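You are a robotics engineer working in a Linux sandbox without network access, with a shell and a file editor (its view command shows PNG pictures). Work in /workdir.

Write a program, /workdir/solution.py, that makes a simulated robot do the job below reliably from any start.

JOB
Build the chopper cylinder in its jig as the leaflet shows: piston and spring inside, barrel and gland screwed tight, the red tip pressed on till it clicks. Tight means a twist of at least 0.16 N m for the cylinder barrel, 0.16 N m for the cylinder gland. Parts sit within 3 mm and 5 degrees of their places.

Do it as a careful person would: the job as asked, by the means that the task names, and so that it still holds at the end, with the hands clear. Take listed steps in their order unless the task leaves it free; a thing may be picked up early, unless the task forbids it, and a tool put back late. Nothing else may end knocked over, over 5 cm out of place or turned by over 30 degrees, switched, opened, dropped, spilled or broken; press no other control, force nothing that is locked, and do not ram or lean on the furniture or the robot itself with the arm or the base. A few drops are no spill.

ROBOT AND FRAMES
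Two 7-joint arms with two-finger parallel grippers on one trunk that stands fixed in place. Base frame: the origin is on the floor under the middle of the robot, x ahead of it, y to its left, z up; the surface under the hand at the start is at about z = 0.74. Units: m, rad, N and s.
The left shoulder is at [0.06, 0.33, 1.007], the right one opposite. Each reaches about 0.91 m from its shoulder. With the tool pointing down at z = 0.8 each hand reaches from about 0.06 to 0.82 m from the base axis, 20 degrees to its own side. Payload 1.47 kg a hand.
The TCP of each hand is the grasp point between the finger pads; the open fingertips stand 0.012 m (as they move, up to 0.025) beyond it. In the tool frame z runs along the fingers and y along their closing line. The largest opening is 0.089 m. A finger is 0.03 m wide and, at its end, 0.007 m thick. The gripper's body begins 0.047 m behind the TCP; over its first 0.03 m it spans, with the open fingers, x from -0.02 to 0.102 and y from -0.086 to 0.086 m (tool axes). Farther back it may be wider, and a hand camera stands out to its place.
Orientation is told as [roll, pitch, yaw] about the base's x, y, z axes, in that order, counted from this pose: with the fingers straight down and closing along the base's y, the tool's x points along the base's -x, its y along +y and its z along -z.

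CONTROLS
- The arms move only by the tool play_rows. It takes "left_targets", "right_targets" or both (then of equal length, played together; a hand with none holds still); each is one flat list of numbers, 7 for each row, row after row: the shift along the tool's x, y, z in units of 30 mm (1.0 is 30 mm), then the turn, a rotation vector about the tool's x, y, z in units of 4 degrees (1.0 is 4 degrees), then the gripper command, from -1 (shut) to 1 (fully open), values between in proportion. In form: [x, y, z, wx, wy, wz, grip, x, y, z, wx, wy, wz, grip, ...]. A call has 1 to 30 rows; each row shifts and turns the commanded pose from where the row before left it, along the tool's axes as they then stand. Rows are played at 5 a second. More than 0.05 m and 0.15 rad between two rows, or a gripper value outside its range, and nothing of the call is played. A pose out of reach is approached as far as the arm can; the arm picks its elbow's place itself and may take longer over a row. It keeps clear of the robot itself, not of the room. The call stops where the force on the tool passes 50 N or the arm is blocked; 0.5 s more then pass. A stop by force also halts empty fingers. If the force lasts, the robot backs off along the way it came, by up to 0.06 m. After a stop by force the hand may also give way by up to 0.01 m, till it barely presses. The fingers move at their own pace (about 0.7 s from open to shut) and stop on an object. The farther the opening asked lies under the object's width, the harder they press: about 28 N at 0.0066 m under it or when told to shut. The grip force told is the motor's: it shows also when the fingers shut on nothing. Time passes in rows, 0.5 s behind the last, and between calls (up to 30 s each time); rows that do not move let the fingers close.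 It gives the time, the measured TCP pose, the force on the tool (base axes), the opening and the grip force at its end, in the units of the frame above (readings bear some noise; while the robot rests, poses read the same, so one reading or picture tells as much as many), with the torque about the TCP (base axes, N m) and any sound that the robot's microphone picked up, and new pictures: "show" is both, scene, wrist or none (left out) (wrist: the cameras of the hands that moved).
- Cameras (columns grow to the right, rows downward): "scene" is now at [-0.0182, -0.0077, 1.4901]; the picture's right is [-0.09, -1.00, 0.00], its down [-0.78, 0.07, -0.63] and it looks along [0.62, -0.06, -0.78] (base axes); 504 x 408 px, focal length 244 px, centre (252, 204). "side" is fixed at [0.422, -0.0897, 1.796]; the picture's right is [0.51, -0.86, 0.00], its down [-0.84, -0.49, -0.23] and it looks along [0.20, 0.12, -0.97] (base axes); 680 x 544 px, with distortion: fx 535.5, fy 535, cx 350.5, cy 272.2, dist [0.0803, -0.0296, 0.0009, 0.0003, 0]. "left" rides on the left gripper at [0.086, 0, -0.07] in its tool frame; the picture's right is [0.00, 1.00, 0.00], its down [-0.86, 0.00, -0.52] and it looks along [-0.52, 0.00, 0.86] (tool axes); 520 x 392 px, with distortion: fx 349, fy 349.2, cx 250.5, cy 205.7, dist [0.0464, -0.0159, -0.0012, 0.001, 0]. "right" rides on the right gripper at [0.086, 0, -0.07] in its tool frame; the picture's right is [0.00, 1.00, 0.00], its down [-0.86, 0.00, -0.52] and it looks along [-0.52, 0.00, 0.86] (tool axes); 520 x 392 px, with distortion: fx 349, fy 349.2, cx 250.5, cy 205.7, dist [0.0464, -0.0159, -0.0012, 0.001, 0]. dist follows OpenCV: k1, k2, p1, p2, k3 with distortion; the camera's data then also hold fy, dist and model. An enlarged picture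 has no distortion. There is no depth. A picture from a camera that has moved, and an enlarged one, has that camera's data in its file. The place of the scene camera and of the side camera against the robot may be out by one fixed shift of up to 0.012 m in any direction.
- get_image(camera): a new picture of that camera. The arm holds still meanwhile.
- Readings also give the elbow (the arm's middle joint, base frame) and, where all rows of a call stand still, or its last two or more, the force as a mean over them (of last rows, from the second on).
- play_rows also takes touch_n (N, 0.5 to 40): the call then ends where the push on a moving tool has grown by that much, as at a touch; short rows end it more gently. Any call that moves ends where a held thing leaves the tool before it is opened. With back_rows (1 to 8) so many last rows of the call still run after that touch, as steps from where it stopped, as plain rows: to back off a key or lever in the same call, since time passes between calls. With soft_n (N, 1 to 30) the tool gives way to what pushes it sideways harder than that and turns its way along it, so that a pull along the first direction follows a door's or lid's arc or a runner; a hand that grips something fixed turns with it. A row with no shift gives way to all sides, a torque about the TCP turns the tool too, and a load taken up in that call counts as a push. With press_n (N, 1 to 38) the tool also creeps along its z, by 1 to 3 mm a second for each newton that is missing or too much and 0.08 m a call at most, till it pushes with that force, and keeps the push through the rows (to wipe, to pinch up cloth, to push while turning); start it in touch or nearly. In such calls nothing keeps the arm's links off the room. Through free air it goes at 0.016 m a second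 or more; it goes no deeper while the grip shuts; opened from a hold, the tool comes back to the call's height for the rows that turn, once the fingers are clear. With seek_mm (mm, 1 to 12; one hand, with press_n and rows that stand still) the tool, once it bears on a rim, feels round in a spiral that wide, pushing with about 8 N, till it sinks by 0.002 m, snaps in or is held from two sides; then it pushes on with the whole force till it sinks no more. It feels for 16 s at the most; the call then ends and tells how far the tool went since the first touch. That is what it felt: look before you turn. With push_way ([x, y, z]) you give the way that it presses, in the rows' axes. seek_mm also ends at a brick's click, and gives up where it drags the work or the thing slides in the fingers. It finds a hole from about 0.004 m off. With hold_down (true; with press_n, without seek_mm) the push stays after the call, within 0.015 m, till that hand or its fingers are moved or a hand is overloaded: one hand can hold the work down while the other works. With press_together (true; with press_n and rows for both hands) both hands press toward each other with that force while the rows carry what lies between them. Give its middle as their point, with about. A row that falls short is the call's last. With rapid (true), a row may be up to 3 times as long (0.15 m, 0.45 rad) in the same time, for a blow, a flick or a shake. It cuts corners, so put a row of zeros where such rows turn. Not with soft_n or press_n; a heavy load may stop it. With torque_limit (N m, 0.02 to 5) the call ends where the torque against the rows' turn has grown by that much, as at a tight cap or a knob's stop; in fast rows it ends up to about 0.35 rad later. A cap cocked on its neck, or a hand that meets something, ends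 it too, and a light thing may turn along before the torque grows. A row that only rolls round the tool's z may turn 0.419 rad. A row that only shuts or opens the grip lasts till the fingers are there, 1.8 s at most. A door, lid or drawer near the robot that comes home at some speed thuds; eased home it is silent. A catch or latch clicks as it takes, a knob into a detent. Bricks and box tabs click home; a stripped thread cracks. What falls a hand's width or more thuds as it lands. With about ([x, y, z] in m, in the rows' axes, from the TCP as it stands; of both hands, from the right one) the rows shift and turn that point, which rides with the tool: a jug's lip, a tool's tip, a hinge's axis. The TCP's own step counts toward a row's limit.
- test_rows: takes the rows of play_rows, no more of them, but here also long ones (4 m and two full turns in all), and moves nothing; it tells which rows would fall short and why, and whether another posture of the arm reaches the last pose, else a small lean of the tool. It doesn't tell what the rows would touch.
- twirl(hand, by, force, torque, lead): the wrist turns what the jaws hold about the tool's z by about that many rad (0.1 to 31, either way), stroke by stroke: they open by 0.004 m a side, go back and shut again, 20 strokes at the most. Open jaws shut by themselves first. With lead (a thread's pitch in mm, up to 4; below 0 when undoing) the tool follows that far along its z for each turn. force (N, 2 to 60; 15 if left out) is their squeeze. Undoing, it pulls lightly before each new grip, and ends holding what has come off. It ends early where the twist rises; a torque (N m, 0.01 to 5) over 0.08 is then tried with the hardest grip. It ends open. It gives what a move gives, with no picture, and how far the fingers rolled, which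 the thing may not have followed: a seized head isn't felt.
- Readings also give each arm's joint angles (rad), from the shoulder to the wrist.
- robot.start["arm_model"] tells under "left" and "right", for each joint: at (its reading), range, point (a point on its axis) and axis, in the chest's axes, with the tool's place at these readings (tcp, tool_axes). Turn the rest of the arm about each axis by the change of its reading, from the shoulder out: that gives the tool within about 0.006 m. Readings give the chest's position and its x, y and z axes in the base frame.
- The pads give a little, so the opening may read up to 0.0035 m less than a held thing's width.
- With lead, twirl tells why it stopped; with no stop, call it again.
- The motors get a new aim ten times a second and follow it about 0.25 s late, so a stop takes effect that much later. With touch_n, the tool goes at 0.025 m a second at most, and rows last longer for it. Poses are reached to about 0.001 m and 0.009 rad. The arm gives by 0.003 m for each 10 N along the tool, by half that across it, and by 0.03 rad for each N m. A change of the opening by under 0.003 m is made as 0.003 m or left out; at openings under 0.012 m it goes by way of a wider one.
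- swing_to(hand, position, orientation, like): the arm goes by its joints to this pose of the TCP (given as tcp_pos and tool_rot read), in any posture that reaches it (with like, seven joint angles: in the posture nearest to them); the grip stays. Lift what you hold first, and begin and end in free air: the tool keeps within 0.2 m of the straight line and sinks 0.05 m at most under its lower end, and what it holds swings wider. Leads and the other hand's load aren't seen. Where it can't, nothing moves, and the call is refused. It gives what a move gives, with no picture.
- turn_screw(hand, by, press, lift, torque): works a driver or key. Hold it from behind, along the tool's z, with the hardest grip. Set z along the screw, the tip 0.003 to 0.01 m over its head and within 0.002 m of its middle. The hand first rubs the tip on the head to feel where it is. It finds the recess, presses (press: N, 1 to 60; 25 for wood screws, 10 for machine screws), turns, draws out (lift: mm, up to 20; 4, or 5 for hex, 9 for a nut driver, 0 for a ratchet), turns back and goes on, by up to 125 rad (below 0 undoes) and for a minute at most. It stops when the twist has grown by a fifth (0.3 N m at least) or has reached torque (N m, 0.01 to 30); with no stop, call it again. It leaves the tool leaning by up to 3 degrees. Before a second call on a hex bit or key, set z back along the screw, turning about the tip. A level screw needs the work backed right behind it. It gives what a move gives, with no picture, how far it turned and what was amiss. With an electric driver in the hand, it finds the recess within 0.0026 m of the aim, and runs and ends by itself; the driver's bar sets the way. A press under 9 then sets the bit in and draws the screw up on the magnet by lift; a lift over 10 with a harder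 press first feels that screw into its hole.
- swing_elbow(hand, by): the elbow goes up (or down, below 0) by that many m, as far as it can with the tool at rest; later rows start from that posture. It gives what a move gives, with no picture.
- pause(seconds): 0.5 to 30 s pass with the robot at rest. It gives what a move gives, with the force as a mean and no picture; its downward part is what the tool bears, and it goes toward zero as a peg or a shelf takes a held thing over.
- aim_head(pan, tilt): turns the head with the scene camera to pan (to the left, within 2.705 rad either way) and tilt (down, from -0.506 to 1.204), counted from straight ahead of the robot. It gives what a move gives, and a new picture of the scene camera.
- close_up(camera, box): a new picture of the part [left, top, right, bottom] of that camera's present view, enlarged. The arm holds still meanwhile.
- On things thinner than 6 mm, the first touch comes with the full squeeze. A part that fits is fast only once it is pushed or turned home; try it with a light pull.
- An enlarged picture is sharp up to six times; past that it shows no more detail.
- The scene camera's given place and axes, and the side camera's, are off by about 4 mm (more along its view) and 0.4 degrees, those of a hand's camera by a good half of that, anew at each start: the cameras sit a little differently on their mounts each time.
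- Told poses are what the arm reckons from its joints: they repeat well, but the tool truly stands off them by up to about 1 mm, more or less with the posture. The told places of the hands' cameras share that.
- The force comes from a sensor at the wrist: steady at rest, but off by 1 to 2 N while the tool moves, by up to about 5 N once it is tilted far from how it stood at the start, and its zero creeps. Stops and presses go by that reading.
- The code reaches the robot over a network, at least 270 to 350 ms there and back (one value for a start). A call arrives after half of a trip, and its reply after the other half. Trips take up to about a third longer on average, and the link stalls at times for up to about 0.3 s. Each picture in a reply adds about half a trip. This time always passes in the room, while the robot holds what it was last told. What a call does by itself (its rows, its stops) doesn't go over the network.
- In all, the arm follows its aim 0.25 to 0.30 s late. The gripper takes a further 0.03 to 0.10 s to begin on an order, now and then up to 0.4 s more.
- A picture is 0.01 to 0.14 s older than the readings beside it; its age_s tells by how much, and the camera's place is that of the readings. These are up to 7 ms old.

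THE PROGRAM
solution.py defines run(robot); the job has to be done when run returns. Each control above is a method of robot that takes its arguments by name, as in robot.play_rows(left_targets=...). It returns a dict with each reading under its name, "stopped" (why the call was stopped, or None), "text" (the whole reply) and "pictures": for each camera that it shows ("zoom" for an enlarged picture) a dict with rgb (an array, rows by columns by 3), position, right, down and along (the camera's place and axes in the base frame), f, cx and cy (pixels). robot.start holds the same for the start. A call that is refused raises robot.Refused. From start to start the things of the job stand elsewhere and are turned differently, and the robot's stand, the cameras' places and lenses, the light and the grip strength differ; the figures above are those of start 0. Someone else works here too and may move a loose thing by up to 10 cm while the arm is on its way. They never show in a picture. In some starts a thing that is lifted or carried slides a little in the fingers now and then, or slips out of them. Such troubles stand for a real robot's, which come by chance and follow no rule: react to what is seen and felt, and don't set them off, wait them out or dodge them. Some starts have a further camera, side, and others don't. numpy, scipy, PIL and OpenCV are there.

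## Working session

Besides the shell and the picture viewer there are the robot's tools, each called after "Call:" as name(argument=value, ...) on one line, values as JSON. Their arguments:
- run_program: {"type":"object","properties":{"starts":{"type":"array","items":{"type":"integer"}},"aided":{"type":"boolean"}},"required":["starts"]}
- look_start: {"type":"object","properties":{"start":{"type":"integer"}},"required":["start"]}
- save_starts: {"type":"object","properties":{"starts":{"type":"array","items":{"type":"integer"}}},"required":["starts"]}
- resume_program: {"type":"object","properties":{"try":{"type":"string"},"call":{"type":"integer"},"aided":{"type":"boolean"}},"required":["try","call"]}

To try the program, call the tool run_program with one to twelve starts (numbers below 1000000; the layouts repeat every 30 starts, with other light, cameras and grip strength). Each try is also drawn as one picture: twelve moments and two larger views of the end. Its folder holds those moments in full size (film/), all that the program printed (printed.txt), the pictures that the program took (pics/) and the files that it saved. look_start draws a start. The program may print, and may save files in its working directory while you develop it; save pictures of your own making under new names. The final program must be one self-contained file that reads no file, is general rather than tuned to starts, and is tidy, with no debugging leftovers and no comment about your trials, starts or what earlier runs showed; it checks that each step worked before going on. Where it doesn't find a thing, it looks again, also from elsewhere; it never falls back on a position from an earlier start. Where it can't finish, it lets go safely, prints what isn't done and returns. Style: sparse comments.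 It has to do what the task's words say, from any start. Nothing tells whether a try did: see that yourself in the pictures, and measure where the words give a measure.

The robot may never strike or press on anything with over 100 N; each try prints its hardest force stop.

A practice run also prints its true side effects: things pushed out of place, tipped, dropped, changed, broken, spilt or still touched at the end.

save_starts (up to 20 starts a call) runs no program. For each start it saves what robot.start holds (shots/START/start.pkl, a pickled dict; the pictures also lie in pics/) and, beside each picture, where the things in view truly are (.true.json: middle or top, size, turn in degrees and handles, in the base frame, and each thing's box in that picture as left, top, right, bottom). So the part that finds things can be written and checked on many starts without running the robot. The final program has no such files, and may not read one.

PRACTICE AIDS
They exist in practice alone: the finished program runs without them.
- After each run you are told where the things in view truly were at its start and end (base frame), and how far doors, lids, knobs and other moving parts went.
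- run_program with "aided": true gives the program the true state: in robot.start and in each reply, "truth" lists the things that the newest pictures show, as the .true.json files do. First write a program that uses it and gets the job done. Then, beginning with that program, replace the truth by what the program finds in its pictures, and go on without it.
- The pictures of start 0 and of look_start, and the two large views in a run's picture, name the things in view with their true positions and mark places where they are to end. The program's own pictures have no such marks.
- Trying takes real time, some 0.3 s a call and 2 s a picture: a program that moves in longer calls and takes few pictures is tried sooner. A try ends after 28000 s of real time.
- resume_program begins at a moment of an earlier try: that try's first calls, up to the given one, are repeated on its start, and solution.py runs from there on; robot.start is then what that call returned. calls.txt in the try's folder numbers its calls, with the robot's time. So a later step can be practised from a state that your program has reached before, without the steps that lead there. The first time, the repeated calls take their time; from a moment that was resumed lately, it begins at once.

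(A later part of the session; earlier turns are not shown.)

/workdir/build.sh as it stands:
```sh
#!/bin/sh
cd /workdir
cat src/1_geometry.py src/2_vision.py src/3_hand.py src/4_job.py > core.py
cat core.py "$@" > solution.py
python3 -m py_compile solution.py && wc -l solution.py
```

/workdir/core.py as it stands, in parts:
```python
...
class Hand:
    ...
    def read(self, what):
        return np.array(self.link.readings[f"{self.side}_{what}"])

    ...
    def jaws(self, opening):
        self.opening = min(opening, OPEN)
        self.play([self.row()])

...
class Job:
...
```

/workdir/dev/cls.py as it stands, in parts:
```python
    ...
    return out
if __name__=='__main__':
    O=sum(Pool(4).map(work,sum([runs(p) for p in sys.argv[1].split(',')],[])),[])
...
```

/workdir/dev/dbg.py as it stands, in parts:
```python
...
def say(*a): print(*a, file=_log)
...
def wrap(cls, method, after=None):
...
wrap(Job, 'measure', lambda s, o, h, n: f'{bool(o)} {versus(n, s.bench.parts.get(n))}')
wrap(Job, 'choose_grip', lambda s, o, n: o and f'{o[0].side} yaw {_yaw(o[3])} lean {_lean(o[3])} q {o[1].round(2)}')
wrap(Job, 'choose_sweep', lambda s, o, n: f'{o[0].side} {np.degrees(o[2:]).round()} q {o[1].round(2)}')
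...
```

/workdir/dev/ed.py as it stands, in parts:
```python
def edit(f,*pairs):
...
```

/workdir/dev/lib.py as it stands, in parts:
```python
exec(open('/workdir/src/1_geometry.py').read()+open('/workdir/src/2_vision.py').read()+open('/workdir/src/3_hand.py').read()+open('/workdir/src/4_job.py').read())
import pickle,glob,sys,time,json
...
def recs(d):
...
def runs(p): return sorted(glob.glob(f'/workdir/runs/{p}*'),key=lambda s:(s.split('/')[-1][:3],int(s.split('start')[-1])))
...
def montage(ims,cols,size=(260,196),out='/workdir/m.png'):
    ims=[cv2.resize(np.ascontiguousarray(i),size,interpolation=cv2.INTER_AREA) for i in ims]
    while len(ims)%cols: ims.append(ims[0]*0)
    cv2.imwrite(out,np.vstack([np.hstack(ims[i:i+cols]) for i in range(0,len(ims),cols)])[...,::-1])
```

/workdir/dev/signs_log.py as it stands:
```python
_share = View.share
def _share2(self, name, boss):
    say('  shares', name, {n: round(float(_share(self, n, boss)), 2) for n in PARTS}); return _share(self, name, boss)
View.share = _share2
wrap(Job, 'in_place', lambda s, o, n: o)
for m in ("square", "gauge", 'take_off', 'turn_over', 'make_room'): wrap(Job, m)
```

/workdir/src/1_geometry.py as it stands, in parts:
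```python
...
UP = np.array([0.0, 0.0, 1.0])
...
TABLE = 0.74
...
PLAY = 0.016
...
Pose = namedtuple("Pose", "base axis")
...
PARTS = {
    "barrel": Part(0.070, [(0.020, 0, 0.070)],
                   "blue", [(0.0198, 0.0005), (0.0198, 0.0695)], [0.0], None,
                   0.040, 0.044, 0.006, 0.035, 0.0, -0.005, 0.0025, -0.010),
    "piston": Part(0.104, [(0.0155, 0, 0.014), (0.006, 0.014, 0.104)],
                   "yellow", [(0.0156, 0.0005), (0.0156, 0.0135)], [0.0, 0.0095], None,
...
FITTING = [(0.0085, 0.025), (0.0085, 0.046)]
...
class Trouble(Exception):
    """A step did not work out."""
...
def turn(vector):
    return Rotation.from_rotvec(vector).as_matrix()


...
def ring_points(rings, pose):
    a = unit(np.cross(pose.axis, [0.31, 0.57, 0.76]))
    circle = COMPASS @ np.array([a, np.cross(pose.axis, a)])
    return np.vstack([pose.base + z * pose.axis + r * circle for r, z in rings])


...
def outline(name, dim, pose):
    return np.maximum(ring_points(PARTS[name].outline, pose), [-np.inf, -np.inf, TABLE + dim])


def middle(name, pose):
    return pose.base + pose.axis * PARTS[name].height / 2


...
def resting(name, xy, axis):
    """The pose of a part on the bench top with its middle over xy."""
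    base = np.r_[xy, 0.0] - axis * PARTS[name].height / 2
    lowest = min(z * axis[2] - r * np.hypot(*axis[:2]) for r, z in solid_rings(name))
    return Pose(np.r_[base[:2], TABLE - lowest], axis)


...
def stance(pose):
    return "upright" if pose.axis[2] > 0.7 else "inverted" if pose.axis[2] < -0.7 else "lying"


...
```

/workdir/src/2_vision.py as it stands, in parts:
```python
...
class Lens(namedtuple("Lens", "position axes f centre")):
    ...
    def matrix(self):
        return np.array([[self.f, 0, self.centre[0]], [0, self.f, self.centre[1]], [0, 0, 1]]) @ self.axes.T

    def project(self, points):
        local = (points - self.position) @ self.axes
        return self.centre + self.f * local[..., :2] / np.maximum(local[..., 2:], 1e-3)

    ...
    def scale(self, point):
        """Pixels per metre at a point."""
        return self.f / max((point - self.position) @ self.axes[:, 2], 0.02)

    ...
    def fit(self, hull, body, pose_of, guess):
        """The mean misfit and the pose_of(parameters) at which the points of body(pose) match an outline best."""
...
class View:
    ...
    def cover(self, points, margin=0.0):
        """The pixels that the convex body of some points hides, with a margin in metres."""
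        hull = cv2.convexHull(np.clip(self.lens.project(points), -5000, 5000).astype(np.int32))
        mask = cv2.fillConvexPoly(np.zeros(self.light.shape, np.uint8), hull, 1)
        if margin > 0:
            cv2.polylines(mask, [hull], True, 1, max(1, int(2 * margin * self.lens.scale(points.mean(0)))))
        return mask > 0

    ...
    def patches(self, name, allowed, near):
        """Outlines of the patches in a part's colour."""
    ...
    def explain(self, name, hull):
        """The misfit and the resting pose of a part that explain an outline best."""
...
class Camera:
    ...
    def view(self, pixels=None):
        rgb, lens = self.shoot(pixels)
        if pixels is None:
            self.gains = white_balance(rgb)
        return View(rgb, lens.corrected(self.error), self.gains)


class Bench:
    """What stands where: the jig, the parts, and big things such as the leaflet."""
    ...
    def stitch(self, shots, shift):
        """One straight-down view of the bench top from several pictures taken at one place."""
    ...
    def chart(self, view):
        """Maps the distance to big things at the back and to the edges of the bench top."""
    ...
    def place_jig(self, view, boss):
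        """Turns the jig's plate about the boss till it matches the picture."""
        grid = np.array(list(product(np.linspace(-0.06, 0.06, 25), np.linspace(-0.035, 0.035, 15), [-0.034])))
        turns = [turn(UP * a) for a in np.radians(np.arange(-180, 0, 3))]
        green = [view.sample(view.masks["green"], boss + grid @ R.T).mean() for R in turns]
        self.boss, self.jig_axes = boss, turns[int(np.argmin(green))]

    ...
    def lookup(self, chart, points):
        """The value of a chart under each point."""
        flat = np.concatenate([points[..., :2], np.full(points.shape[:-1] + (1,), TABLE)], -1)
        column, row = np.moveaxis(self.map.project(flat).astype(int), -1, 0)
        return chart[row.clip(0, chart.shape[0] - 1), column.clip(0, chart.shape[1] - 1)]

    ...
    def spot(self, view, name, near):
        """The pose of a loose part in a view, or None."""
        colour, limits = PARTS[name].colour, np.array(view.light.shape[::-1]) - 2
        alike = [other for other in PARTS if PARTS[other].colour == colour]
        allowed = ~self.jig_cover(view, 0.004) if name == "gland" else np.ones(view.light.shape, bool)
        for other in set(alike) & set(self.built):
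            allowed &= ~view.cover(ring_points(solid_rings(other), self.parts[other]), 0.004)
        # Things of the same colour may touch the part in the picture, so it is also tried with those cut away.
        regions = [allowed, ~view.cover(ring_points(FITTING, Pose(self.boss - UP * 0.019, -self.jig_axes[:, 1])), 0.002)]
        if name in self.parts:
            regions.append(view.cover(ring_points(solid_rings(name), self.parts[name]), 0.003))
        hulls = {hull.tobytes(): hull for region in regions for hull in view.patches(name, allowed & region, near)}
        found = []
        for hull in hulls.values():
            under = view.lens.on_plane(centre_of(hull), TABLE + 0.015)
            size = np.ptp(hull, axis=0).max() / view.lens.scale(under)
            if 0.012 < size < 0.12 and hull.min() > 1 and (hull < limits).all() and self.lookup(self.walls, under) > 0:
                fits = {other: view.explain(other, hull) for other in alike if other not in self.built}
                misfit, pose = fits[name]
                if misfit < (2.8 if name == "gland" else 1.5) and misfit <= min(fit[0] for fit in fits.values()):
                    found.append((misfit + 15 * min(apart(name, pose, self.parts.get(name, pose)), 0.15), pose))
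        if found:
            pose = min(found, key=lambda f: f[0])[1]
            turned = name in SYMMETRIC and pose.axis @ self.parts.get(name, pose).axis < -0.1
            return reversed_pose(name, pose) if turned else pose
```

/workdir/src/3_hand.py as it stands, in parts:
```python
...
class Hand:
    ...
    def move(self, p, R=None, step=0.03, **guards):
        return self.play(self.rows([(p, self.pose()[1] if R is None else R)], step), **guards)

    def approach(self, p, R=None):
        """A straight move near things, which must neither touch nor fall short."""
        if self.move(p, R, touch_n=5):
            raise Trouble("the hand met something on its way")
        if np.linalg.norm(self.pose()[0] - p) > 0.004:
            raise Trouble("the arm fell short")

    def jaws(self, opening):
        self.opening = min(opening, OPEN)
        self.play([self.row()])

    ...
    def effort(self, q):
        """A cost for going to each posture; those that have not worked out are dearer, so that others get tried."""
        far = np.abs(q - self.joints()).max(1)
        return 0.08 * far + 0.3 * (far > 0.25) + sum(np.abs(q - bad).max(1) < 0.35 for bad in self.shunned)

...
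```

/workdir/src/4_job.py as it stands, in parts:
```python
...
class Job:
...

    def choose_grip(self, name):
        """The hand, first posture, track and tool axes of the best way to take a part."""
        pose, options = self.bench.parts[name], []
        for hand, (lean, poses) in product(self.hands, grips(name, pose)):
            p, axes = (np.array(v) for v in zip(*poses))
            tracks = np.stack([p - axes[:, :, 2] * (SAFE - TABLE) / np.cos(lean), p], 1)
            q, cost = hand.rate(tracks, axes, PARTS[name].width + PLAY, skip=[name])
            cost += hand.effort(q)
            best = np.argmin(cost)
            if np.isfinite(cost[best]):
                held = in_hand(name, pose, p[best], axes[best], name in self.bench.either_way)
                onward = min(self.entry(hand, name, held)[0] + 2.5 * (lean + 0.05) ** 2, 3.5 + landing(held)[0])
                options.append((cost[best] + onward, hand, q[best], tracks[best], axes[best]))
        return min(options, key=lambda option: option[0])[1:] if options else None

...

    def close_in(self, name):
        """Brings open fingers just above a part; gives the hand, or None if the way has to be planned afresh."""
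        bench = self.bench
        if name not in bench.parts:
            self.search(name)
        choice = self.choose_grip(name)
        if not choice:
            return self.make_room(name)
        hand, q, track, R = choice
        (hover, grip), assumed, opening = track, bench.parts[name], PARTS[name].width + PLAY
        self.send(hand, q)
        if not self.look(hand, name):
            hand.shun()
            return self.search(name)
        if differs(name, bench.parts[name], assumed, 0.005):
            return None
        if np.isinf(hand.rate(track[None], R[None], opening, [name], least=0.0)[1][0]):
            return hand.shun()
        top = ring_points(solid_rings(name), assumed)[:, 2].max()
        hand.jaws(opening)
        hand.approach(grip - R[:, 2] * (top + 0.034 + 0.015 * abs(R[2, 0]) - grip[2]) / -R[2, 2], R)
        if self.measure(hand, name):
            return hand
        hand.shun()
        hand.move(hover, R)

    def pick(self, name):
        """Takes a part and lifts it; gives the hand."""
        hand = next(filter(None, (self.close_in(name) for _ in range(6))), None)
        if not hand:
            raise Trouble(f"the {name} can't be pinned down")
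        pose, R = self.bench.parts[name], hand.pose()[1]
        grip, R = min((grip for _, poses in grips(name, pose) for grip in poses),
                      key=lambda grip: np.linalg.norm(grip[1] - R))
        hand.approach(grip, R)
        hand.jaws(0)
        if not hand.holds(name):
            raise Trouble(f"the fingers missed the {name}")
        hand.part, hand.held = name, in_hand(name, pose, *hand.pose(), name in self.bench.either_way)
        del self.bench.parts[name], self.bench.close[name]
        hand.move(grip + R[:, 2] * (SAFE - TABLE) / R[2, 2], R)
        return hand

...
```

View /workdir/m.png

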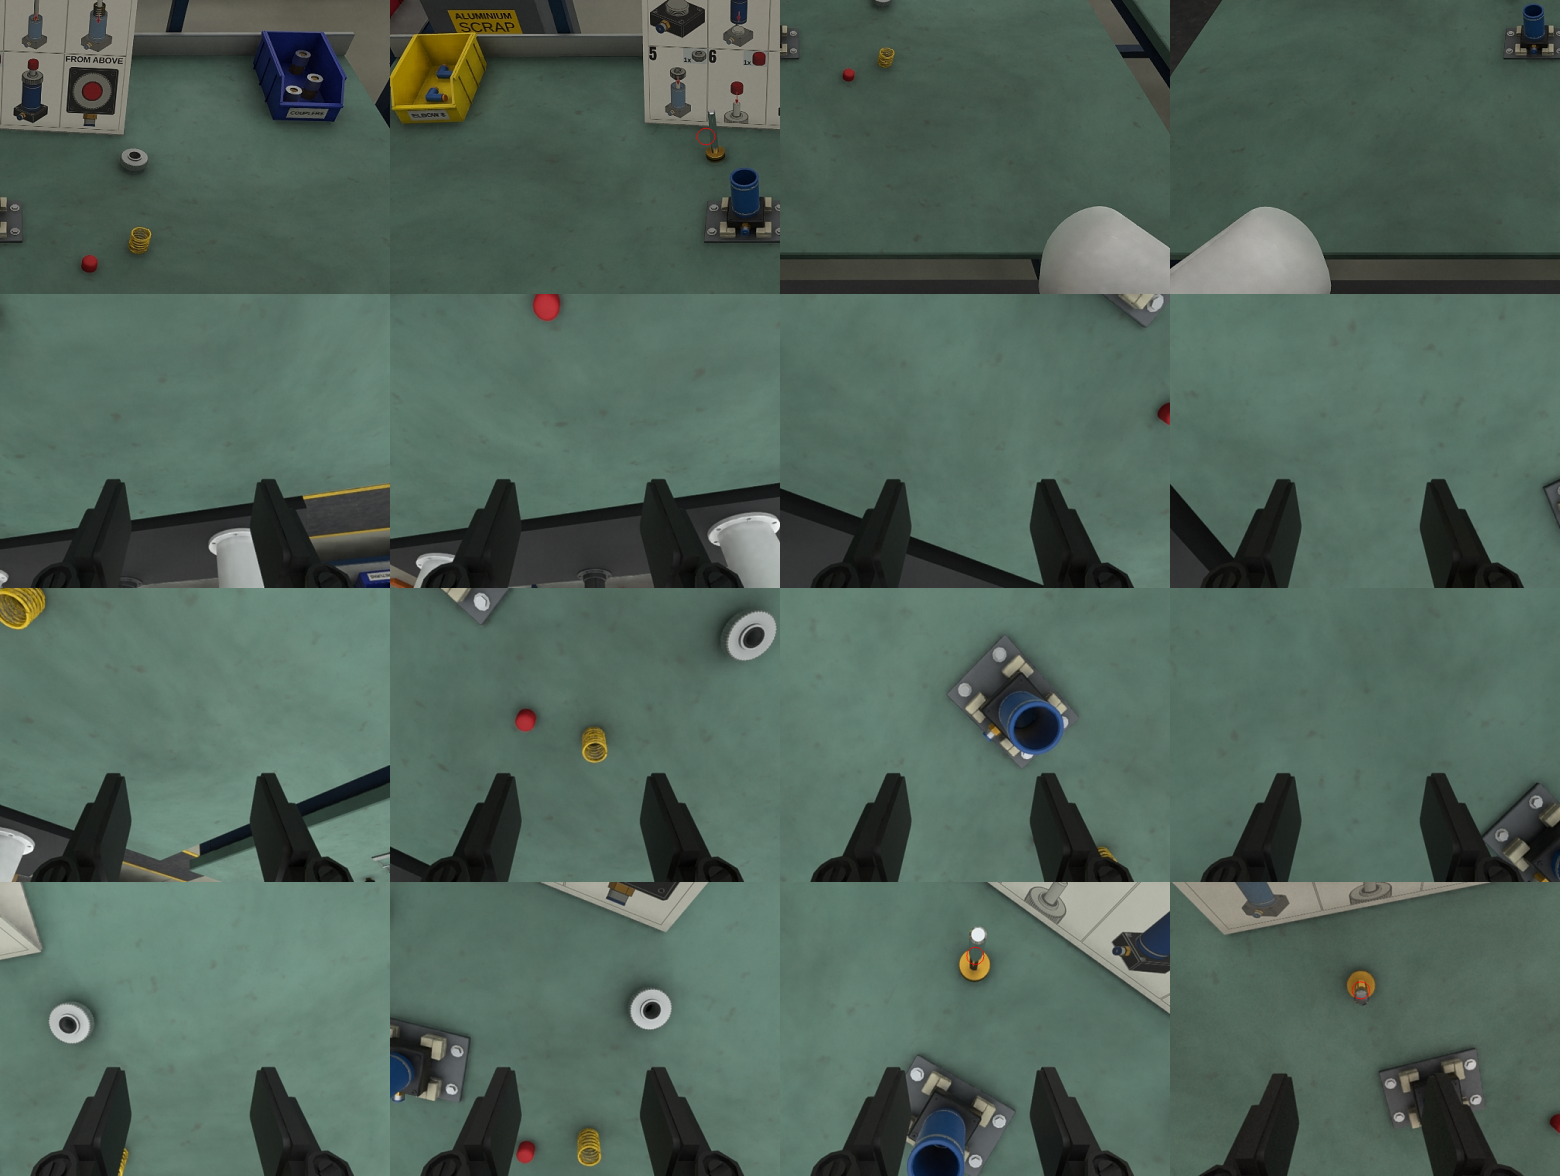

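```bash
cd /workdir/dev && cat > sv.py <<'EOF'
exec(open('lib.py').read())
from multiprocessing import Pool
def work(d):
    R=[r for r in recs(d) if r['camera']=='scene'][:4]
    if len(R)<4: return ''
    b=Bench(); v=b.stitch([(r['rgb'],r['lens']) for r in R],np.zeros(3)); c=np.array([0.6,0,TABLE])
    boss=v.boss(c)
    if not boss: return d+' no boss'
    b.place_jig(v,boss[1]); b.chart(v)
    T={}
    for r in R: T.update(r['T'])
    off=b.boss[:2]-(np.array(T['foot']['centre'][:2])+[.0065,0])
    s=d.split('/')[-1]
    for n in PARTS:
        p=b.spot(v,n,c)
        if p is None:
            s+=f' | {n} NONE'
            for h in v.patches(n,True,c):
                m,q=v.explain(n,h)
                if np.linalg.norm(middle(n,q)[:2]-off-T[n]['centre'][:2])<0.03: s+=f' (misfit {m:.2f} wall {b.lookup(b.walls,q.base):.3f} other {[round(v.explain(o,h)[0],2) for o in ("piston","spring")]})'
        else:
            e=(middle(n,p)[:2]-off-T[n]['centre'][:2])*1000
            want='upright' if T[n]['tilt']<20 else 'lying'
            if np.linalg.norm(e)>5 or stance(p)!=want: s+=f' | {n} {e} {stance(p)}'
    return s
if __name__=='__main__':
    for s in Pool(2).map(work,sum([runs(p) for p in sys.argv[1].split(',')],[])): print(s)
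EOF
python3 sv.py 011,014,015,016,017,018,020
```

```text
multiprocessing.pool.RemoteTraceback: 
"""
Traceback (most recent call last):
  File "/workdir/dev/sv.py", line 4, in work
    R=[r for r in recs(d) if r['camera']=='scene'][:4]
                  ~~~~^^^
  File "<string>", line 7, in recs
FileNotFoundError: [Errno 2] No such file or directory: '/workdir/runs/011_start1/rec.pkl'
"""

The above exception was the direct cause of the following exception:

Traceback (most recent call last):
  File "/workdir/dev/sv.py", line 27, in <module>
    for s in Pool(2).map(work,sum([runs(p) for p in sys.argv[1].split(',')],[])): print(s)
             ~~~~~~~~~~~^^^^^^^^^^^^^^^^^^^^^^^^^^^^^^^^^^^^^^^^^^^^^^^^^^^^^^^^
FileNotFoundError: [Errno 2] No such file or directory: '/workdir/runs/011_start1/rec.pkl'
```

```bash
cd /workdir/dev && ls ../runs/*/rec.pkl | sed 's/.*runs.//; s/_start.*//' | uniq -c | tr '\n' ' '; python3 sv.py 015,016,017,018,020
```

```text
      4 014       8 015       3 016       4 017      12 018       1 019      12 020 multiprocessing.pool.RemoteTraceback: 
"""
Traceback (most recent call last):
  File "/workdir/dev/sv.py", line 12, in work
    off=b.boss[:2]-(np.array(T['foot']['centre'][:2])+[.0065,0])
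                             ~^^^^^^^^
KeyError: 'foot'
"""

The above exception was the direct cause of the following exception:

Traceback (most recent call last):
  File "/workdir/dev/sv.py", line 27, in <module>
    for s in Pool(2).map(work,sum([runs(p) for p in sys.argv[1].split(',')],[])): print(s)
             ~~~~~~~~~~~^^^^^^^^^^^^^^^^^^^^^^^^^^^^^^^^^^^^^^^^^^^^^^^^^^^^^^^^
KeyError: 'foot'
```

```bash
cd /workdir/dev && sed -i "s/    off=b.boss/    if 'foot' not in T: return d+' (no truth)'\n    off=b.boss/" sv.py && python3 sv.py 015,016,017,018,020
```

```text
/workdir/runs/015_start4 (no truth)
/workdir/runs/015_start5 (no truth)
/workdir/runs/015_start6 (no truth)
/workdir/runs/015_start7 (no truth)
/workdir/runs/015_start8 (no truth)
/workdir/runs/015_start9 (no truth)
/workdir/runs/015_start20 (no truth)
/workdir/runs/015_start21 (no truth)
/workdir/runs/016_start0 (no truth)
/workdir/runs/016_start4 (no truth)
/workdir/runs/016_start11 (no truth)
/workdir/runs/017_start6 (no truth)
/workdir/runs/017_start7 (no truth)
/workdir/runs/017_start9 (no truth)
/workdir/runs/017_start21 (no truth)
/workdir/runs/018_start6 (no truth)
/workdir/runs/018_start10 (no truth)
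/workdir/runs/018_start11 (no truth)
/workdir/runs/018_start12 (no truth)
/workdir/runs/018_start13 (no truth)
/workdir/runs/018_start14 (no truth)
/workdir/runs/018_start15 (no truth)
/workdir/runs/018_start16 (no truth)
/workdir/runs/018_start17 (no truth)
/workdir/runs/018_start18 (no truth)
/workdir/runs/018_start19 (no truth)
/workdir/runs/018_start22 (no truth)
/workdir/runs/020_start6 (no truth)
/workdir/runs/020_start8 (no truth)
/workdir/runs/020_start17 (no truth)
/workdir/runs/020_start18 (no truth)
/workdir/runs/020_start20 (no truth)
/workdir/runs/020_start23 (no truth)
/workdir/runs/020_start24 (no truth)
/workdir/runs/020_start25 (no truth)
/workdir/runs/020_start26 (no truth)
/workdir/runs/020_start27 (no truth)
/workdir/runs/020_start28 (no truth)
/workdir/runs/020_start29 (no truth)
```

```bash
cd /workdir/dev && python3 - <<'EOF'
s=open('sv.py').read()
s=s.replace("    for r in R: T.update(r['T'])\n","    for r in recs(d)[:10][::-1]: T.update(r['T'])\n")
open('sv.py','w').write(s)
EOF
python3 sv.py 015,016,017,018,020
```

```text
015_start4 | piston [-5.03 -0.62] upright | gland [4.24 0.13] inverted
015_start5
015_start6
015_start7 | piston [-5.31 -3.06] upright | spring [1.3  0.57] lying
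015_start8 | piston [-5.38  2.22] upright
015_start9 | piston [-6.87 -0.07] upright | spring [ 2.91 -1.11] lying | gland [ 2.31 -2.88] inverted
015_start20
015_start21 | piston [-5.01  4.37] upright | tip [-4.84 -1.75] upright
016_start0
016_start4 | piston [-5.03 -0.61] upright | gland [4.32 0.22] inverted
016_start11 | piston [-7.64 -1.39] upright
017_start6
017_start7 | piston [-5.31 -3.06] upright | spring [1.3  0.57] lying
017_start9 | piston [-6.92 -0.05] upright | spring [ 2.94 -1.18] lying | gland [ 2.38 -2.79] inverted
017_start21 | piston [-5.    4.47] upright | tip [-4.84 -1.64] upright
018_start6
018_start10 | piston NONE (misfit 1.56 wall 0.085 other [np.float64(1.56), np.float64(5.4)]) (misfit 1.56 wall 0.085 other [np.float64(1.56), np.float64(5.4)])
018_start11 | piston [-7.8  -1.55] upright
018_start12 | piston [-5.67 -0.73] upright | spring [2.37 0.1 ] lying
018_start13 | spring [ 2.3  -1.56] lying
018_start14 | piston [-5.4   1.19] upright
018_start15 | piston [-4.96  0.69] upright
018_start16
018_start17 | spring [ 2.15 -0.16] lying | gland [2.41 0.8 ] inverted
018_start18 | piston [-6.85 -0.53] upright
018_start19 | spring [ 3.55 -2.91] lying
018_start22 | barrel NONE (misfit 1.53 wall 0.303 other [np.float64(19.85), np.float64(15.07)]) | piston [-6.9  -5.07] upright | gland [-0.12  1.34] inverted
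020_start6
020_start8 | piston [-5.38  2.22] upright
020_start17 | spring [ 1.82 -0.41] lying | gland [2.42 0.96] inverted
020_start18 | piston [-6.85 -0.53] upright
020_start20
020_start23
020_start24 | piston [-4.07  3.45] upright | gland [-4.81  2.33] upright
020_start25 | piston [-5.52 -0.43] upright | gland [1.72 0.45] inverted
020_start26 | piston [-6.79  1.44] upright
020_start27 | spring [3.05 1.08] lying
020_start28 | piston [-4.98  0.49] upright
020_start29 | spring [ 3.32 -0.71] lying
```

```bash
cd /workdir/dev && cat > t1.py <<'EOF'
exec(open('lib.py').read())
ims=[]
for n in ['018_start10','018_start11','018_start22','020_start26','020_start18','015_start9','020_start6','020_start20']:
    d=runs(n)[0]; A=recs(d)
    R=[r for r in A if r['camera']=='scene'][:4]
    b=Bench(); v=b.stitch([(r['rgb'],r['lens']) for r in R],np.zeros(3)); c=np.array([0.6,0,TABLE])
    boss=v.boss(c); b.place_jig(v,boss[1]); b.chart(v)
    T={}
    for r in A[:10][::-1]: T.update(r['T'])
    off=b.boss[:2]-(np.array(T['foot']['centre'][:2])+[.0065,0])
    pose=resting('piston',np.array(T['piston']['centre'][:2])+off,UP)
    size=v.light.shape[::-1]; rgb=np.zeros((size[1],size[0],3),np.uint8)
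    for r in R: cv2.warpPerspective(r['rgb'],v.lens.matrix()@np.linalg.inv(r['lens'].matrix()),size,rgb,borderMode=cv2.BORDER_TRANSPARENT)
    px=v.lens.project(pose.base).astype(int); K=6
    crop=lambda im: cv2.resize(im[px[1]-35:px[1]+25,px[0]-30:px[0]+30],None,fx=K,fy=K,interpolation=cv2.INTER_NEAREST)
    im=crop(rgb); m=crop(v.masks['yellow'].astype(np.uint8))
    cs,_=cv2.findContours(m,cv2.RETR_LIST,cv2.CHAIN_APPROX_NONE); cv2.drawContours(im,cs,-1,(255,0,0),1)
    h=cv2.convexHull(((v.lens.project(outline('piston',0,pose))-px+[30.5,35.5])*K).astype(np.int32)); cv2.polylines(im,[h],True,(255,255,255),1)
    ims.append(im)
montage(ims,4,size=(360,360))
EOF
python3 t1.py
```

```text
(no output)
```

View /workdir/m.png

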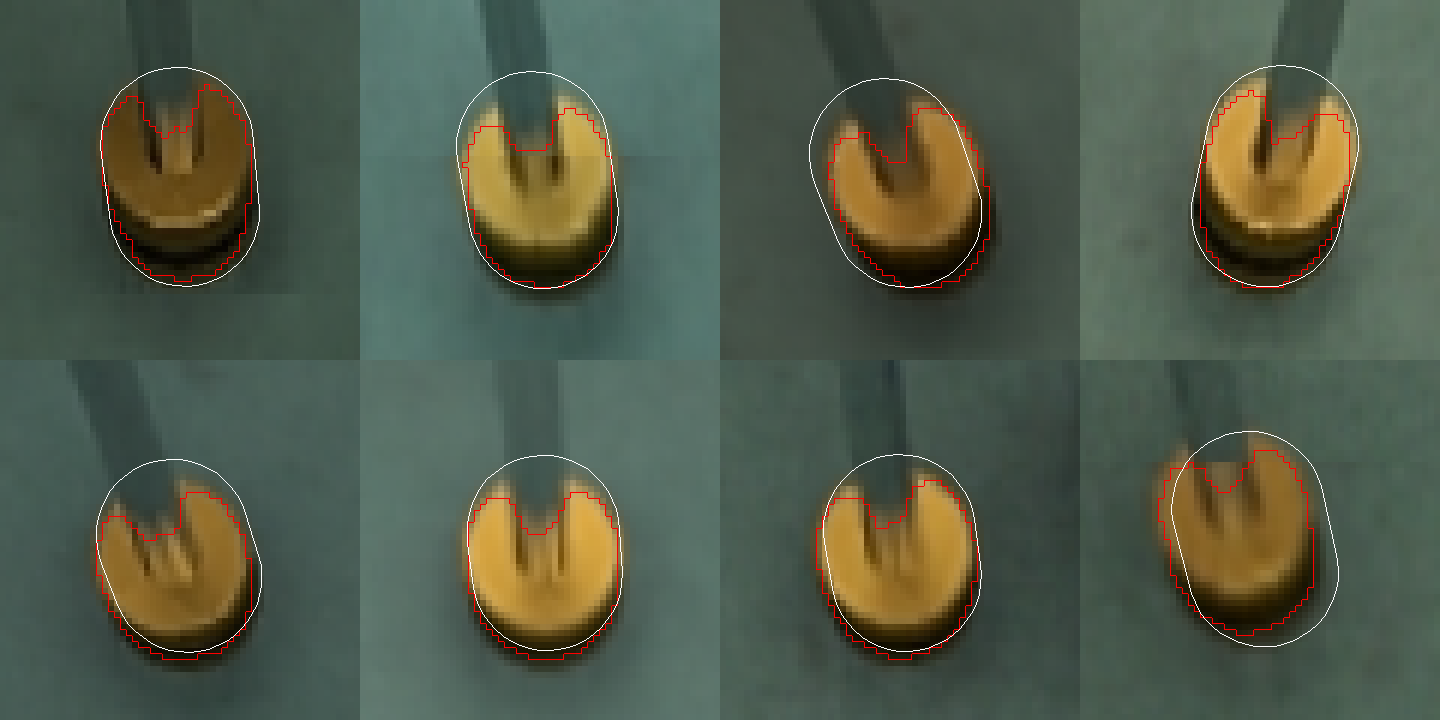

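```bash
cd /workdir && python3 - <<'EOF'
exec(open('dev/ed.py').read())
edit('2_vision.py',
(('        # Things of the same colour may touch','        if name in self.parts:\n            regions'),
'''        # Things of the same colour may touch the part in the picture, so it is also tried with those cut away.
        fitting = ring_points(FITTING, Pose(self.boss - UP * 0.019, -self.jig_axes[:, 1]))
        regions = [allowed, ~view.cover(fitting, 0.002)]
'''),
('''                if misfit < (2.8 if name == "gland" else 1.5) and misfit <= min(fit[0] for fit in fits.values()):
''','''                tolerated = (2.7 if name == "gland" else 1.4) + 600 / view.lens.scale(under)
                if misfit < tolerated and misfit <= min(fit[0] for fit in fits.values()):
'''))
edit('3_hand.py',
(('        if self.move(p, R, touch_n=5):\n            raise Trouble("the hand met','    def jaws'),
'''        for tolerance in (0.002, 0.004):
            if self.move(p, R, touch_n=5):
                raise Trouble("the hand met something on its way")
            if np.linalg.norm(self.pose()[0] - p) < tolerance:
                return
        raise Trouble("the arm fell short")

'''))
edit('4_job.py',
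('''    def choose_grip(self, name):
        """The hand, first posture, track and tool axes of the best way to take a part."""''',
'''    def choose_grip(self, name, least=0.003):
        """The hand, first posture, track and tool axes of the best way to take a part with this much room."""'''),
('PARTS[name].width + PLAY, skip=[name])\n            cost += hand.effort(q)','PARTS[name].width + PLAY, [name], least)\n            cost += hand.effort(q)'),
('    def close_in(self, name):','    def close_in(self, name, least):'),
('        choice = self.choose_grip(name)\n','        choice = self.choose_grip(name, least)\n'),
('''        hand = next(filter(None, (self.close_in(name) for _ in range(6))), None)
''','''        margins = (0.003, 0.003, 0.003, 0.006, 0.009, 0.003, 0.003)
        hand = next(filter(None, (self.close_in(name, least) for least in margins)), None)
'''))
s=open('dev/dbg.py').read()
s=s.replace("wrap(Job, 'choose_grip', lambda s, o, n: o","wrap(Job, 'choose_grip', lambda s, o, n, *a: o")
open('dev/dbg.py','w').write(s)
EOF
cd dev && python3 sv.py 018 | grep NONE; cat fallen.py r1.py
```

```text
_grips, _landing = grips, landing
def views(job, name, tag):
    pose = job.bench.parts[name]; c = middle(name, pose)
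    hand = job.hands[0 if c[1] > 0 else 1]; used = []
    yaws, leans = np.array(list(product(YAWS, (0.0, -0.3, 0.3, 0.45)))).T
    axes = np.array([tool_axes(*a) for a in zip(yaws, leans)])
    for d in (0.13, 0.06, 0.06, 0.06, 0.13):
        q, cost = hand.rate((c - d * axes[:, :, 2])[:, None], axes, hand.opening)
        cost += sum(0.8 * (1 + np.cos(yaws - a)) ** 2 for a in used) + np.random.rand(len(cost)) * 0.4
        b = np.argmin(cost)
        if np.isinf(cost[b]): continue
        used.append(yaws[b]); job.send(hand, q[b])
        _state['tag'] = f'fallen {name} {tag} {pose.axis.round(2).tolist()}'
        if d > 0.1: hand.view()
        hand.view(ring_points([(r + 0.015, z) for r, z in solid_rings(name)], pose))
        t = truth_of(name); say('truth', t)
        if t: job.bench.parts[name] = pose = pose._replace(base=pose.base + (t['centre'] - middle(name, pose)) * [1, 1, 0])
def survey_keep(job):
    keep = dict(job.bench.parts); job.survey(); job.bench.parts = keep
def run(robot):
    global grips, landing
    job = Job(robot); job.prepare()
    for name in ('piston', 'gland', 'tip'):
        try:
            grips = lambda n, p: [g for g in _grips(n, p) if g[0] > 0.36]
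            hand = job.pick(name)
            landing = lambda held: (0, max(-1.2, upright_lean(held) - np.pi / 2))
            job.put_down(hand); landing = _landing
            views(job, name, 'lying')
        except Trouble as e:
            say('!!', e); job.let_go()
    survey_keep(job)
    job.look = lambda hand, name: True
    job.measure = lambda hand, name: job.bench.parts[name]
    for name in ('gland', 'tip', 'piston'):
        try:
            pose = job.bench.parts[name]
            away = 1 if name == 'piston' else -1
            grips = lambda n, p: [g for g in _grips(n, p) if 0.3 < g[0] < 0.55 and away * g[1][0][1][:, 2] @ p.axis < 0]
            hand = job.pick(name)
            landing = lambda held: (0, max(-1.2, upright_lean(held if away > 0 else reversed_pose(name, held))))
            job.put_down(hand); landing = _landing
            views(job, name, 'inverted' if away < 0 else 'upright')
        except Trouble as e:
            say('!!', e); job.let_go()
    survey_keep(job)
def run(robot):
    st = pickle.load(open('/workdir/runs/018_start17/start.pkl', 'rb'))
    robot.start = {**st, **robot.start, 'pictures': st['pictures']}
    link = Link(robot); now = dict(link.readings); link.readings = dict(st)
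    job = Job.__new__(Job); job.link, job.bench = link, Bench(); job.hands = [Hand(link, job.bench, s) for s in ('left', 'right')]
    link.readings = now; _state['job'] = job
    hand = job.hands[1]; hand.opening = 0.0
    boss = np.array([0.63, -0.05, BOSS_TOP])
    hand.move(hand.pose()[0] + UP * 0.04); hand.jaws(OPEN)
    for yaw in (0, np.pi / 2):
        R = tool_axes(yaw, 0.45)
        q, c = hand.arm.inverse((boss + UP * 0.105 - 0.08 * R[:, 2])[None], R[None])
        hand.swing(q[0]); _state['tag'] = 'side'
        hand.view(ring_points([(0.025, 0.08), (0.025, 0.125)], Pose(boss, UP)))
        say(_state['truth']['rod tip'], _state['truth']['piston with rod'])
```

```bash
cd /workdir && cat > dev/drops.py <<'EOF'
_pick = Job.pick
_dropped = set()
def _pick2(self, name):
    hand = _pick(self, name)
    if name not in _dropped:
        _dropped.add(name)
        rng = np.random.default_rng(int(abs(hand.pose()[0][0]) * 1e5))
        p, R = hand.pose()
        hand.move(p - UP * rng.uniform(0, 0.05), R @ turn([0, rng.uniform(-0.35, 0.35), 0]))
        say('HARNESS drops', name)
        hand.jaws(PARTS[name].width + 0.008)
    return hand
Job.pick = _pick2
EOF
./build.sh dev/dbg.py dev/signs_log.py dev/drops.py && cat dev/sumlog.py
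```

```text
1388 solution.py
import sys,re,glob
import numpy as np
for d in sorted(glob.glob(f'/workdir/runs/{sys.argv[1]}*'),key=lambda s:(s.split('/')[-1][:3],int(s.split('start')[-1]))):
    L=open(d+'/log.txt').read().split('\n'); out=[]; cur=''
    for i,l in enumerate(L):
        if l.startswith('> '): cur=l[2:] if not l.startswith(('> choose','> look','> measure')) else cur
        if l.startswith('!'): out.append(l[:90])
        if 'seek_mm' in l: out.append('SEEK '+cur+' '+re.sub(r'.*w=[\d.]+','',l)[:170])
        if 'heard' in l: out.append(cur+':'+re.search(r'heard[^|]*',l).group(0).strip()+(' @'+re.search(r"press_n': \d+",l).group(0)[10:] if 'press_n' in l else ''))
        m=re.match(r'  inhand (\w+) (\w+) true .* tilt (\d+) .*err_mm \[(.*?)\]',l)
        if m:
            e=np.array(m.group(4).split(),float)
            if np.abs(e).max()>2.3 or 3<int(m.group(3))<86: out.append(f'inhand {m.group(1)} {m.group(2)} tilt {m.group(3)} {e}')
        if l.startswith('> screw'):
            j=i+1
            while j<len(L) and not (L[j].startswith(('> pick','> let_go','> click'))): j+=1
            T=[float(re.search(r'Tz=(\S+)',x).group(1)) for x in L[i:j] if 'Tz=' in x]
            n=sum('torque_limit' in x for x in L[i:j]); sw=[x for x in L[i:j] if x.startswith('< choose_sweep')][0]
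            out.append(f"{l[8:]} {re.search(r'(left|right) (.*?\])',sw).group(0)} strokes {n} peak {max(T)}")
        if l.startswith('< measure') and 'False' in l: out.append('MOVED? '+l[10:110])
        if "{'press_n': 8}" in l: out.append('nudge '+[x for x in L[:i] if x.startswith('> pick')][-1][7:])
        if l.startswith('> click'): out.append('click')
        if l.startswith('> search'): out.append(l[2:])
        if l.startswith('Traceback'): out.append('TRACEBACK '+L[-3][:100])
    print(d.split('/')[-1],'; '.join(out))
```

Call:
run_program(starts=[0,1,2,3,4,5,6,7], aided=true)

```text
start 0: the program ran to its end; ended at 263 s after 146 calls; force stops 0; side effects: none; picture: runs/021_start0/film.png
truly, at the start (base frame, m): piston with rod middle [0.643, 0.183, 0.792], turned 67.0 degrees; return spring middle [0.579, -0.18, 0.758], turned 35.0 degrees; cylinder barrel middle [0.494, 0.024, 0.76], turned -179.0 degrees; cylinder gland middle [0.667, -0.228, 0.753], turned -167.0 degrees; rod tip middle [0.572, -0.119, 0.749], turned 23.0 degrees; cylinder foot middle [0.624, 0.05, 0.768], turned -90.0 degrees
truly, at the end (base frame, m): 
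Trying again: the barrel slipped out of the fingers.
Trying again: the spring slipped out of the fingers.
Trying again: the barrel is out of reach.
Trying again: the barrel is out of reach.
Trying again: the barrel is out of reach.
Trying again: the barrel is out of reach.
Trying again: the barrel is out of reach.
Stopped: the barrel is out of reach. Not done: barrel, piston, spring, gland, tip.

start 1: the program ran to its end; ended at 619 s after 284 calls; force stops 0; side effects: none; picture: runs/021_start1/film.png
truly, at the start (base frame, m): piston with rod middle [0.54, 0.318, 0.792], turned -147.0 degrees; return spring middle [0.522, 0.096, 0.758], turned -89.0 degrees; cylinder barrel middle [0.721, 0.212, 0.76], turned -52.0 degrees; cylinder gland middle [0.724, -0.06, 0.753], turned 8.0 degrees; rod tip middle [0.613, -0.089, 0.749], turned -11.0 degrees; cylinder foot middle [0.623, 0.1, 0.768], turned -90.0 degrees
truly, at the end (base frame, m): piston with rod middle [0.432, -0.013, 0.751], turned -48.0 degrees; return spring middle [0.522, 0.096, 0.758], turned -89.0 degrees; cylinder barrel middle [0.63, 0.1, 0.809], turned 150.0 degrees; cylinder gland middle [0.724, -0.06, 0.753], turned 8.0 degrees; rod tip middle [0.613, -0.089, 0.749], turned -11.0 degrees
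Trying again: the barrel slipped out of the fingers.
Trying again: the piston slipped out of the fingers.
Trying again: the piston can't be pinned down.
Trying again: the piston can't be pinned down.
Trying again: the piston slipped out of the fingers.
Trying again: the piston can't be pinned down.
Trying again: the piston can't be pinned down.
Trying again: the piston can't be pinned down.
Stopped: the piston slipped out of the fingers. Not done: piston, spring, gland, tip.

start 2: the program ran to its end; ended at 951 s after 469 calls; force stops 0; side effects: none; picture: runs/021_start2/film.png
truly, at the start (base frame, m): piston with rod middle [0.673, 0.071, 0.792], turned 33.0 degrees; return spring middle [0.695, -0.296, 0.758], turned -95.0 degrees; cylinder barrel middle [0.57, -0.005, 0.76], turned 168.0 degrees; cylinder gland middle [0.763, -0.287, 0.753], turned -124.0 degrees; rod tip middle [0.803, 0.034, 0.749], turned -35.0 degrees
truly, at the end (base frame, m): piston with rod middle [0.68, -0.05, 0.836], turned 38.0 degrees; return spring middle [0.678, -0.05, 0.816], turned 153.0 degrees; cylinder barrel middle [0.68, -0.05, 0.809], turned -134.0 degrees; cylinder gland middle [0.524, 0.035, 0.762], turned -60.0 degrees; rod tip middle [0.803, 0.034, 0.749], turned -35.0 degrees
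Trying again: the barrel slipped out of the fingers.
Trying again: the piston slipped out of the fingers.
Trying again: the piston can't be pinned down.
Trying again: the spring slipped out of the fingers.
Trying again: the gland slipped out of the fingers.
Trying again: the gland can't be pinned down.
Trying again: the gland can't be pinned down.
Trying again: the gland can't be pinned down.
Trying again: the gland can't be pinned down.
Trying again: the gland can't be pinned down.
Trying again: the gland can't be pinned down.
Stopped: the gland can't be pinned down. Not done: gland, tip.

start 3: the program ran to its end; ended at 1114 s after 511 calls; force stops 0; side effects: none; picture: runs/021_start3/film.png
truly, at the start (base frame, m): piston with rod middle [0.622, 0.267, 0.792], turned -60.0 degrees; return spring middle [0.72, 0.325, 0.758], turned -44.0 degrees; cylinder barrel middle [0.76, 0.175, 0.76], turned -171.0 degrees; cylinder gland middle [0.635, -0.031, 0.753], turned 127.0 degrees; rod tip middle [0.657, -0.145, 0.749], turned 28.0 degrees
truly, at the end (base frame, m): piston with rod middle [0.63, 0.149, 0.836], turned -108.0 degrees; return spring middle [0.63, 0.149, 0.816], turned -108.0 degrees; cylinder barrel middle [0.63, 0.15, 0.809], turned 174.0 degrees; cylinder gland middle [0.63, 0.15, 0.849], turned 16.0 degrees; rod tip middle [0.63, 0.149, 0.886], turned 1.0 degrees
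Trying again: the barrel slipped out of the fingers.
Trying again: the piston slipped out of the fingers.
Trying again: the piston can't be pinned down.
Trying again: the piston can't be pinned down.
Trying again: the piston can't be pinned down.
Trying again: the spring slipped out of the fingers.
Trying again: the gland slipped out of the fingers.
Trying again: the tip slipped out of the fingers.
The cylinder is built.

start 4: the program ran to its end; ended at 916 s after 409 calls; force stops 0; side effects: none; picture: runs/021_start4/film.png
truly, at the start (base frame, m): piston with rod middle [0.631, 0.191, 0.792], turned 42.0 degrees; return spring middle [0.633, -0.162, 0.758], turned -132.0 degrees; cylinder barrel middle [0.426, 0.122, 0.76], turned 47.0 degrees; cylinder gland middle [0.737, -0.018, 0.753], turned -67.0 degrees; rod tip middle [0.525, -0.155, 0.749], turned -3.0 degrees; cylinder foot middle [0.624, 0.05, 0.768], turned -90.0 degrees
truly, at the end (base frame, m): piston with rod middle [0.63, 0.05, 0.836], turned 12.0 degrees; return spring middle [0.63, 0.05, 0.816], turned -72.0 degrees; cylinder barrel middle [0.63, 0.05, 0.809], turned -5.0 degrees; cylinder gland middle [0.63, 0.05, 0.849], turned 172.0 degrees; rod tip middle [0.63, 0.05, 0.886], turned -13.0 degrees
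Trying again: the barrel slipped out of the fingers.
Trying again: the piston slipped out of the fingers.
Trying again: the spring slipped out of the fingers.
Trying again: the gland slipped out of the fingers.
Trying again: the tip slipped out of the fingers.
The cylinder is built.

start 5: the program ran to its end; ended at 1149 s after 515 calls; force stops 0; side effects: none; picture: runs/021_start5/film.png
truly, at the start (base frame, m): piston with rod middle [0.521, -0.061, 0.792], turned 32.0 degrees; return spring middle [0.64, -0.003, 0.758], turned -152.0 degrees; cylinder barrel middle [0.549, 0.328, 0.76], turned -54.0 degrees; cylinder gland middle [0.589, 0.222, 0.753], turned -2.0 degrees; rod tip middle [0.702, -0.112, 0.749], turned -149.0 degrees; cylinder foot middle [0.674, 0.1, 0.768], turned -90.0 degrees
truly, at the end (base frame, m): piston with rod middle [0.681, 0.099, 0.836], turned 43.0 degrees; return spring middle [0.681, 0.101, 0.816], turned -166.0 degrees; cylinder barrel middle [0.68, 0.1, 0.809], turned -66.0 degrees; cylinder gland middle [0.68, 0.1, 0.849], turned 7.0 degrees; rod tip middle [0.681, 0.099, 0.886], turned 0.0 degrees
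Trying again: the barrel slipped out of the fingers.
Trying again: the barrel slipped out of the fingers.
Trying again: the piston slipped out of the fingers.
Trying again: the spring slipped out of the fingers.
Trying again: the gland slipped out of the fingers.
Trying again: the tip slipped out of the fingers.
Trying again: the tip can't be pinned down.
Trying again: the tip can't be pinned down.
The cylinder is built.

start 6: the program ran to its end; ended at 881 s after 393 calls; force stops 0; side effects: none; picture: runs/021_start6/film.png
truly, at the start (base frame, m): piston with rod middle [0.505, 0.075, 0.792], turned 47.0 degrees; return spring middle [0.596, 0.229, 0.758], turned -76.0 degrees; cylinder barrel middle [0.519, 0.01, 0.76], turned 8.0 degrees; cylinder gland middle [0.611, 0.157, 0.753], turned 173.0 degrees; rod tip middle [0.652, -0.049, 0.749], turned 133.0 degrees; cylinder foot middle [0.624, 0.05, 0.768], turned -90.0 degrees; leaflet middle [0.834, -0.029, 0.873], turned -82.0 degrees
truly, at the end (base frame, m): piston with rod middle [0.473, 0.0, 0.751], turned 16.0 degrees; return spring middle [0.596, 0.229, 0.758], turned -76.0 degrees; cylinder barrel middle [0.63, 0.05, 0.809], turned 41.0 degrees; cylinder gland middle [0.611, 0.157, 0.753], turned 173.0 degrees; rod tip middle [0.652, -0.049, 0.749], turned 133.0 degrees
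Trying again: the barrel slipped out of the fingers.
Trying again: the barrel does not take the thread.
Trying again: the piston slipped out of the fingers.
Trying again: the piston can't be pinned down.
Trying again: the piston can't be pinned down.
Trying again: the piston can't be pinned down.
Trying again: the piston can't be pinned down.
Trying again: the piston can't be pinned down.
Trying again: the piston can't be pinned down.
Stopped: the piston can't be pinned down. Not done: piston, spring, gland, tip.

start 7: the program ran to its end; ended at 1047 s after 465 calls; force stops 0; side effects: none; picture: runs/021_start7/film.png
truly, at the start (base frame, m): piston with rod middle [0.654, 0.331, 0.792], turned 171.0 degrees; return spring middle [0.673, 0.218, 0.758], turned -173.0 degrees; cylinder barrel middle [0.582, 0.095, 0.76], turned 59.0 degrees; cylinder gland middle [0.708, -0.186, 0.753], turned 172.0 degrees; rod tip middle [0.719, -0.029, 0.749], turned -180.0 degrees; cylinder foot middle [0.674, 0.1, 0.768], turned -90.0 degrees
truly, at the end (base frame, m): piston with rod middle [0.681, 0.099, 0.836], turned 49.0 degrees; return spring middle [0.68, 0.1, 0.816], turned -95.0 degrees; cylinder barrel middle [0.68, 0.1, 0.809], turned 72.0 degrees; cylinder gland middle [0.526, 0.006, 0.761], turned -136.0 degrees; rod tip middle [0.719, -0.029, 0.749], turned -180.0 degrees
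Trying again: the barrel slipped out of the fingers.
Trying again: the piston slipped out of the fingers.
Trying again: the spring slipped out of the fingers.
Trying again: the gland slipped out of the fingers.
Trying again: the gland can't be pinned down.
Trying again: the gland can't be pinned down.
Trying again: the gland can't be pinned down.
Trying again: the gland can't be pinned down.
Trying again: the gland can't be pinned down.
Trying again: the gland can't be pinned down.
Stopped: the gland can't be pinned down. Not done: gland, tip.
```

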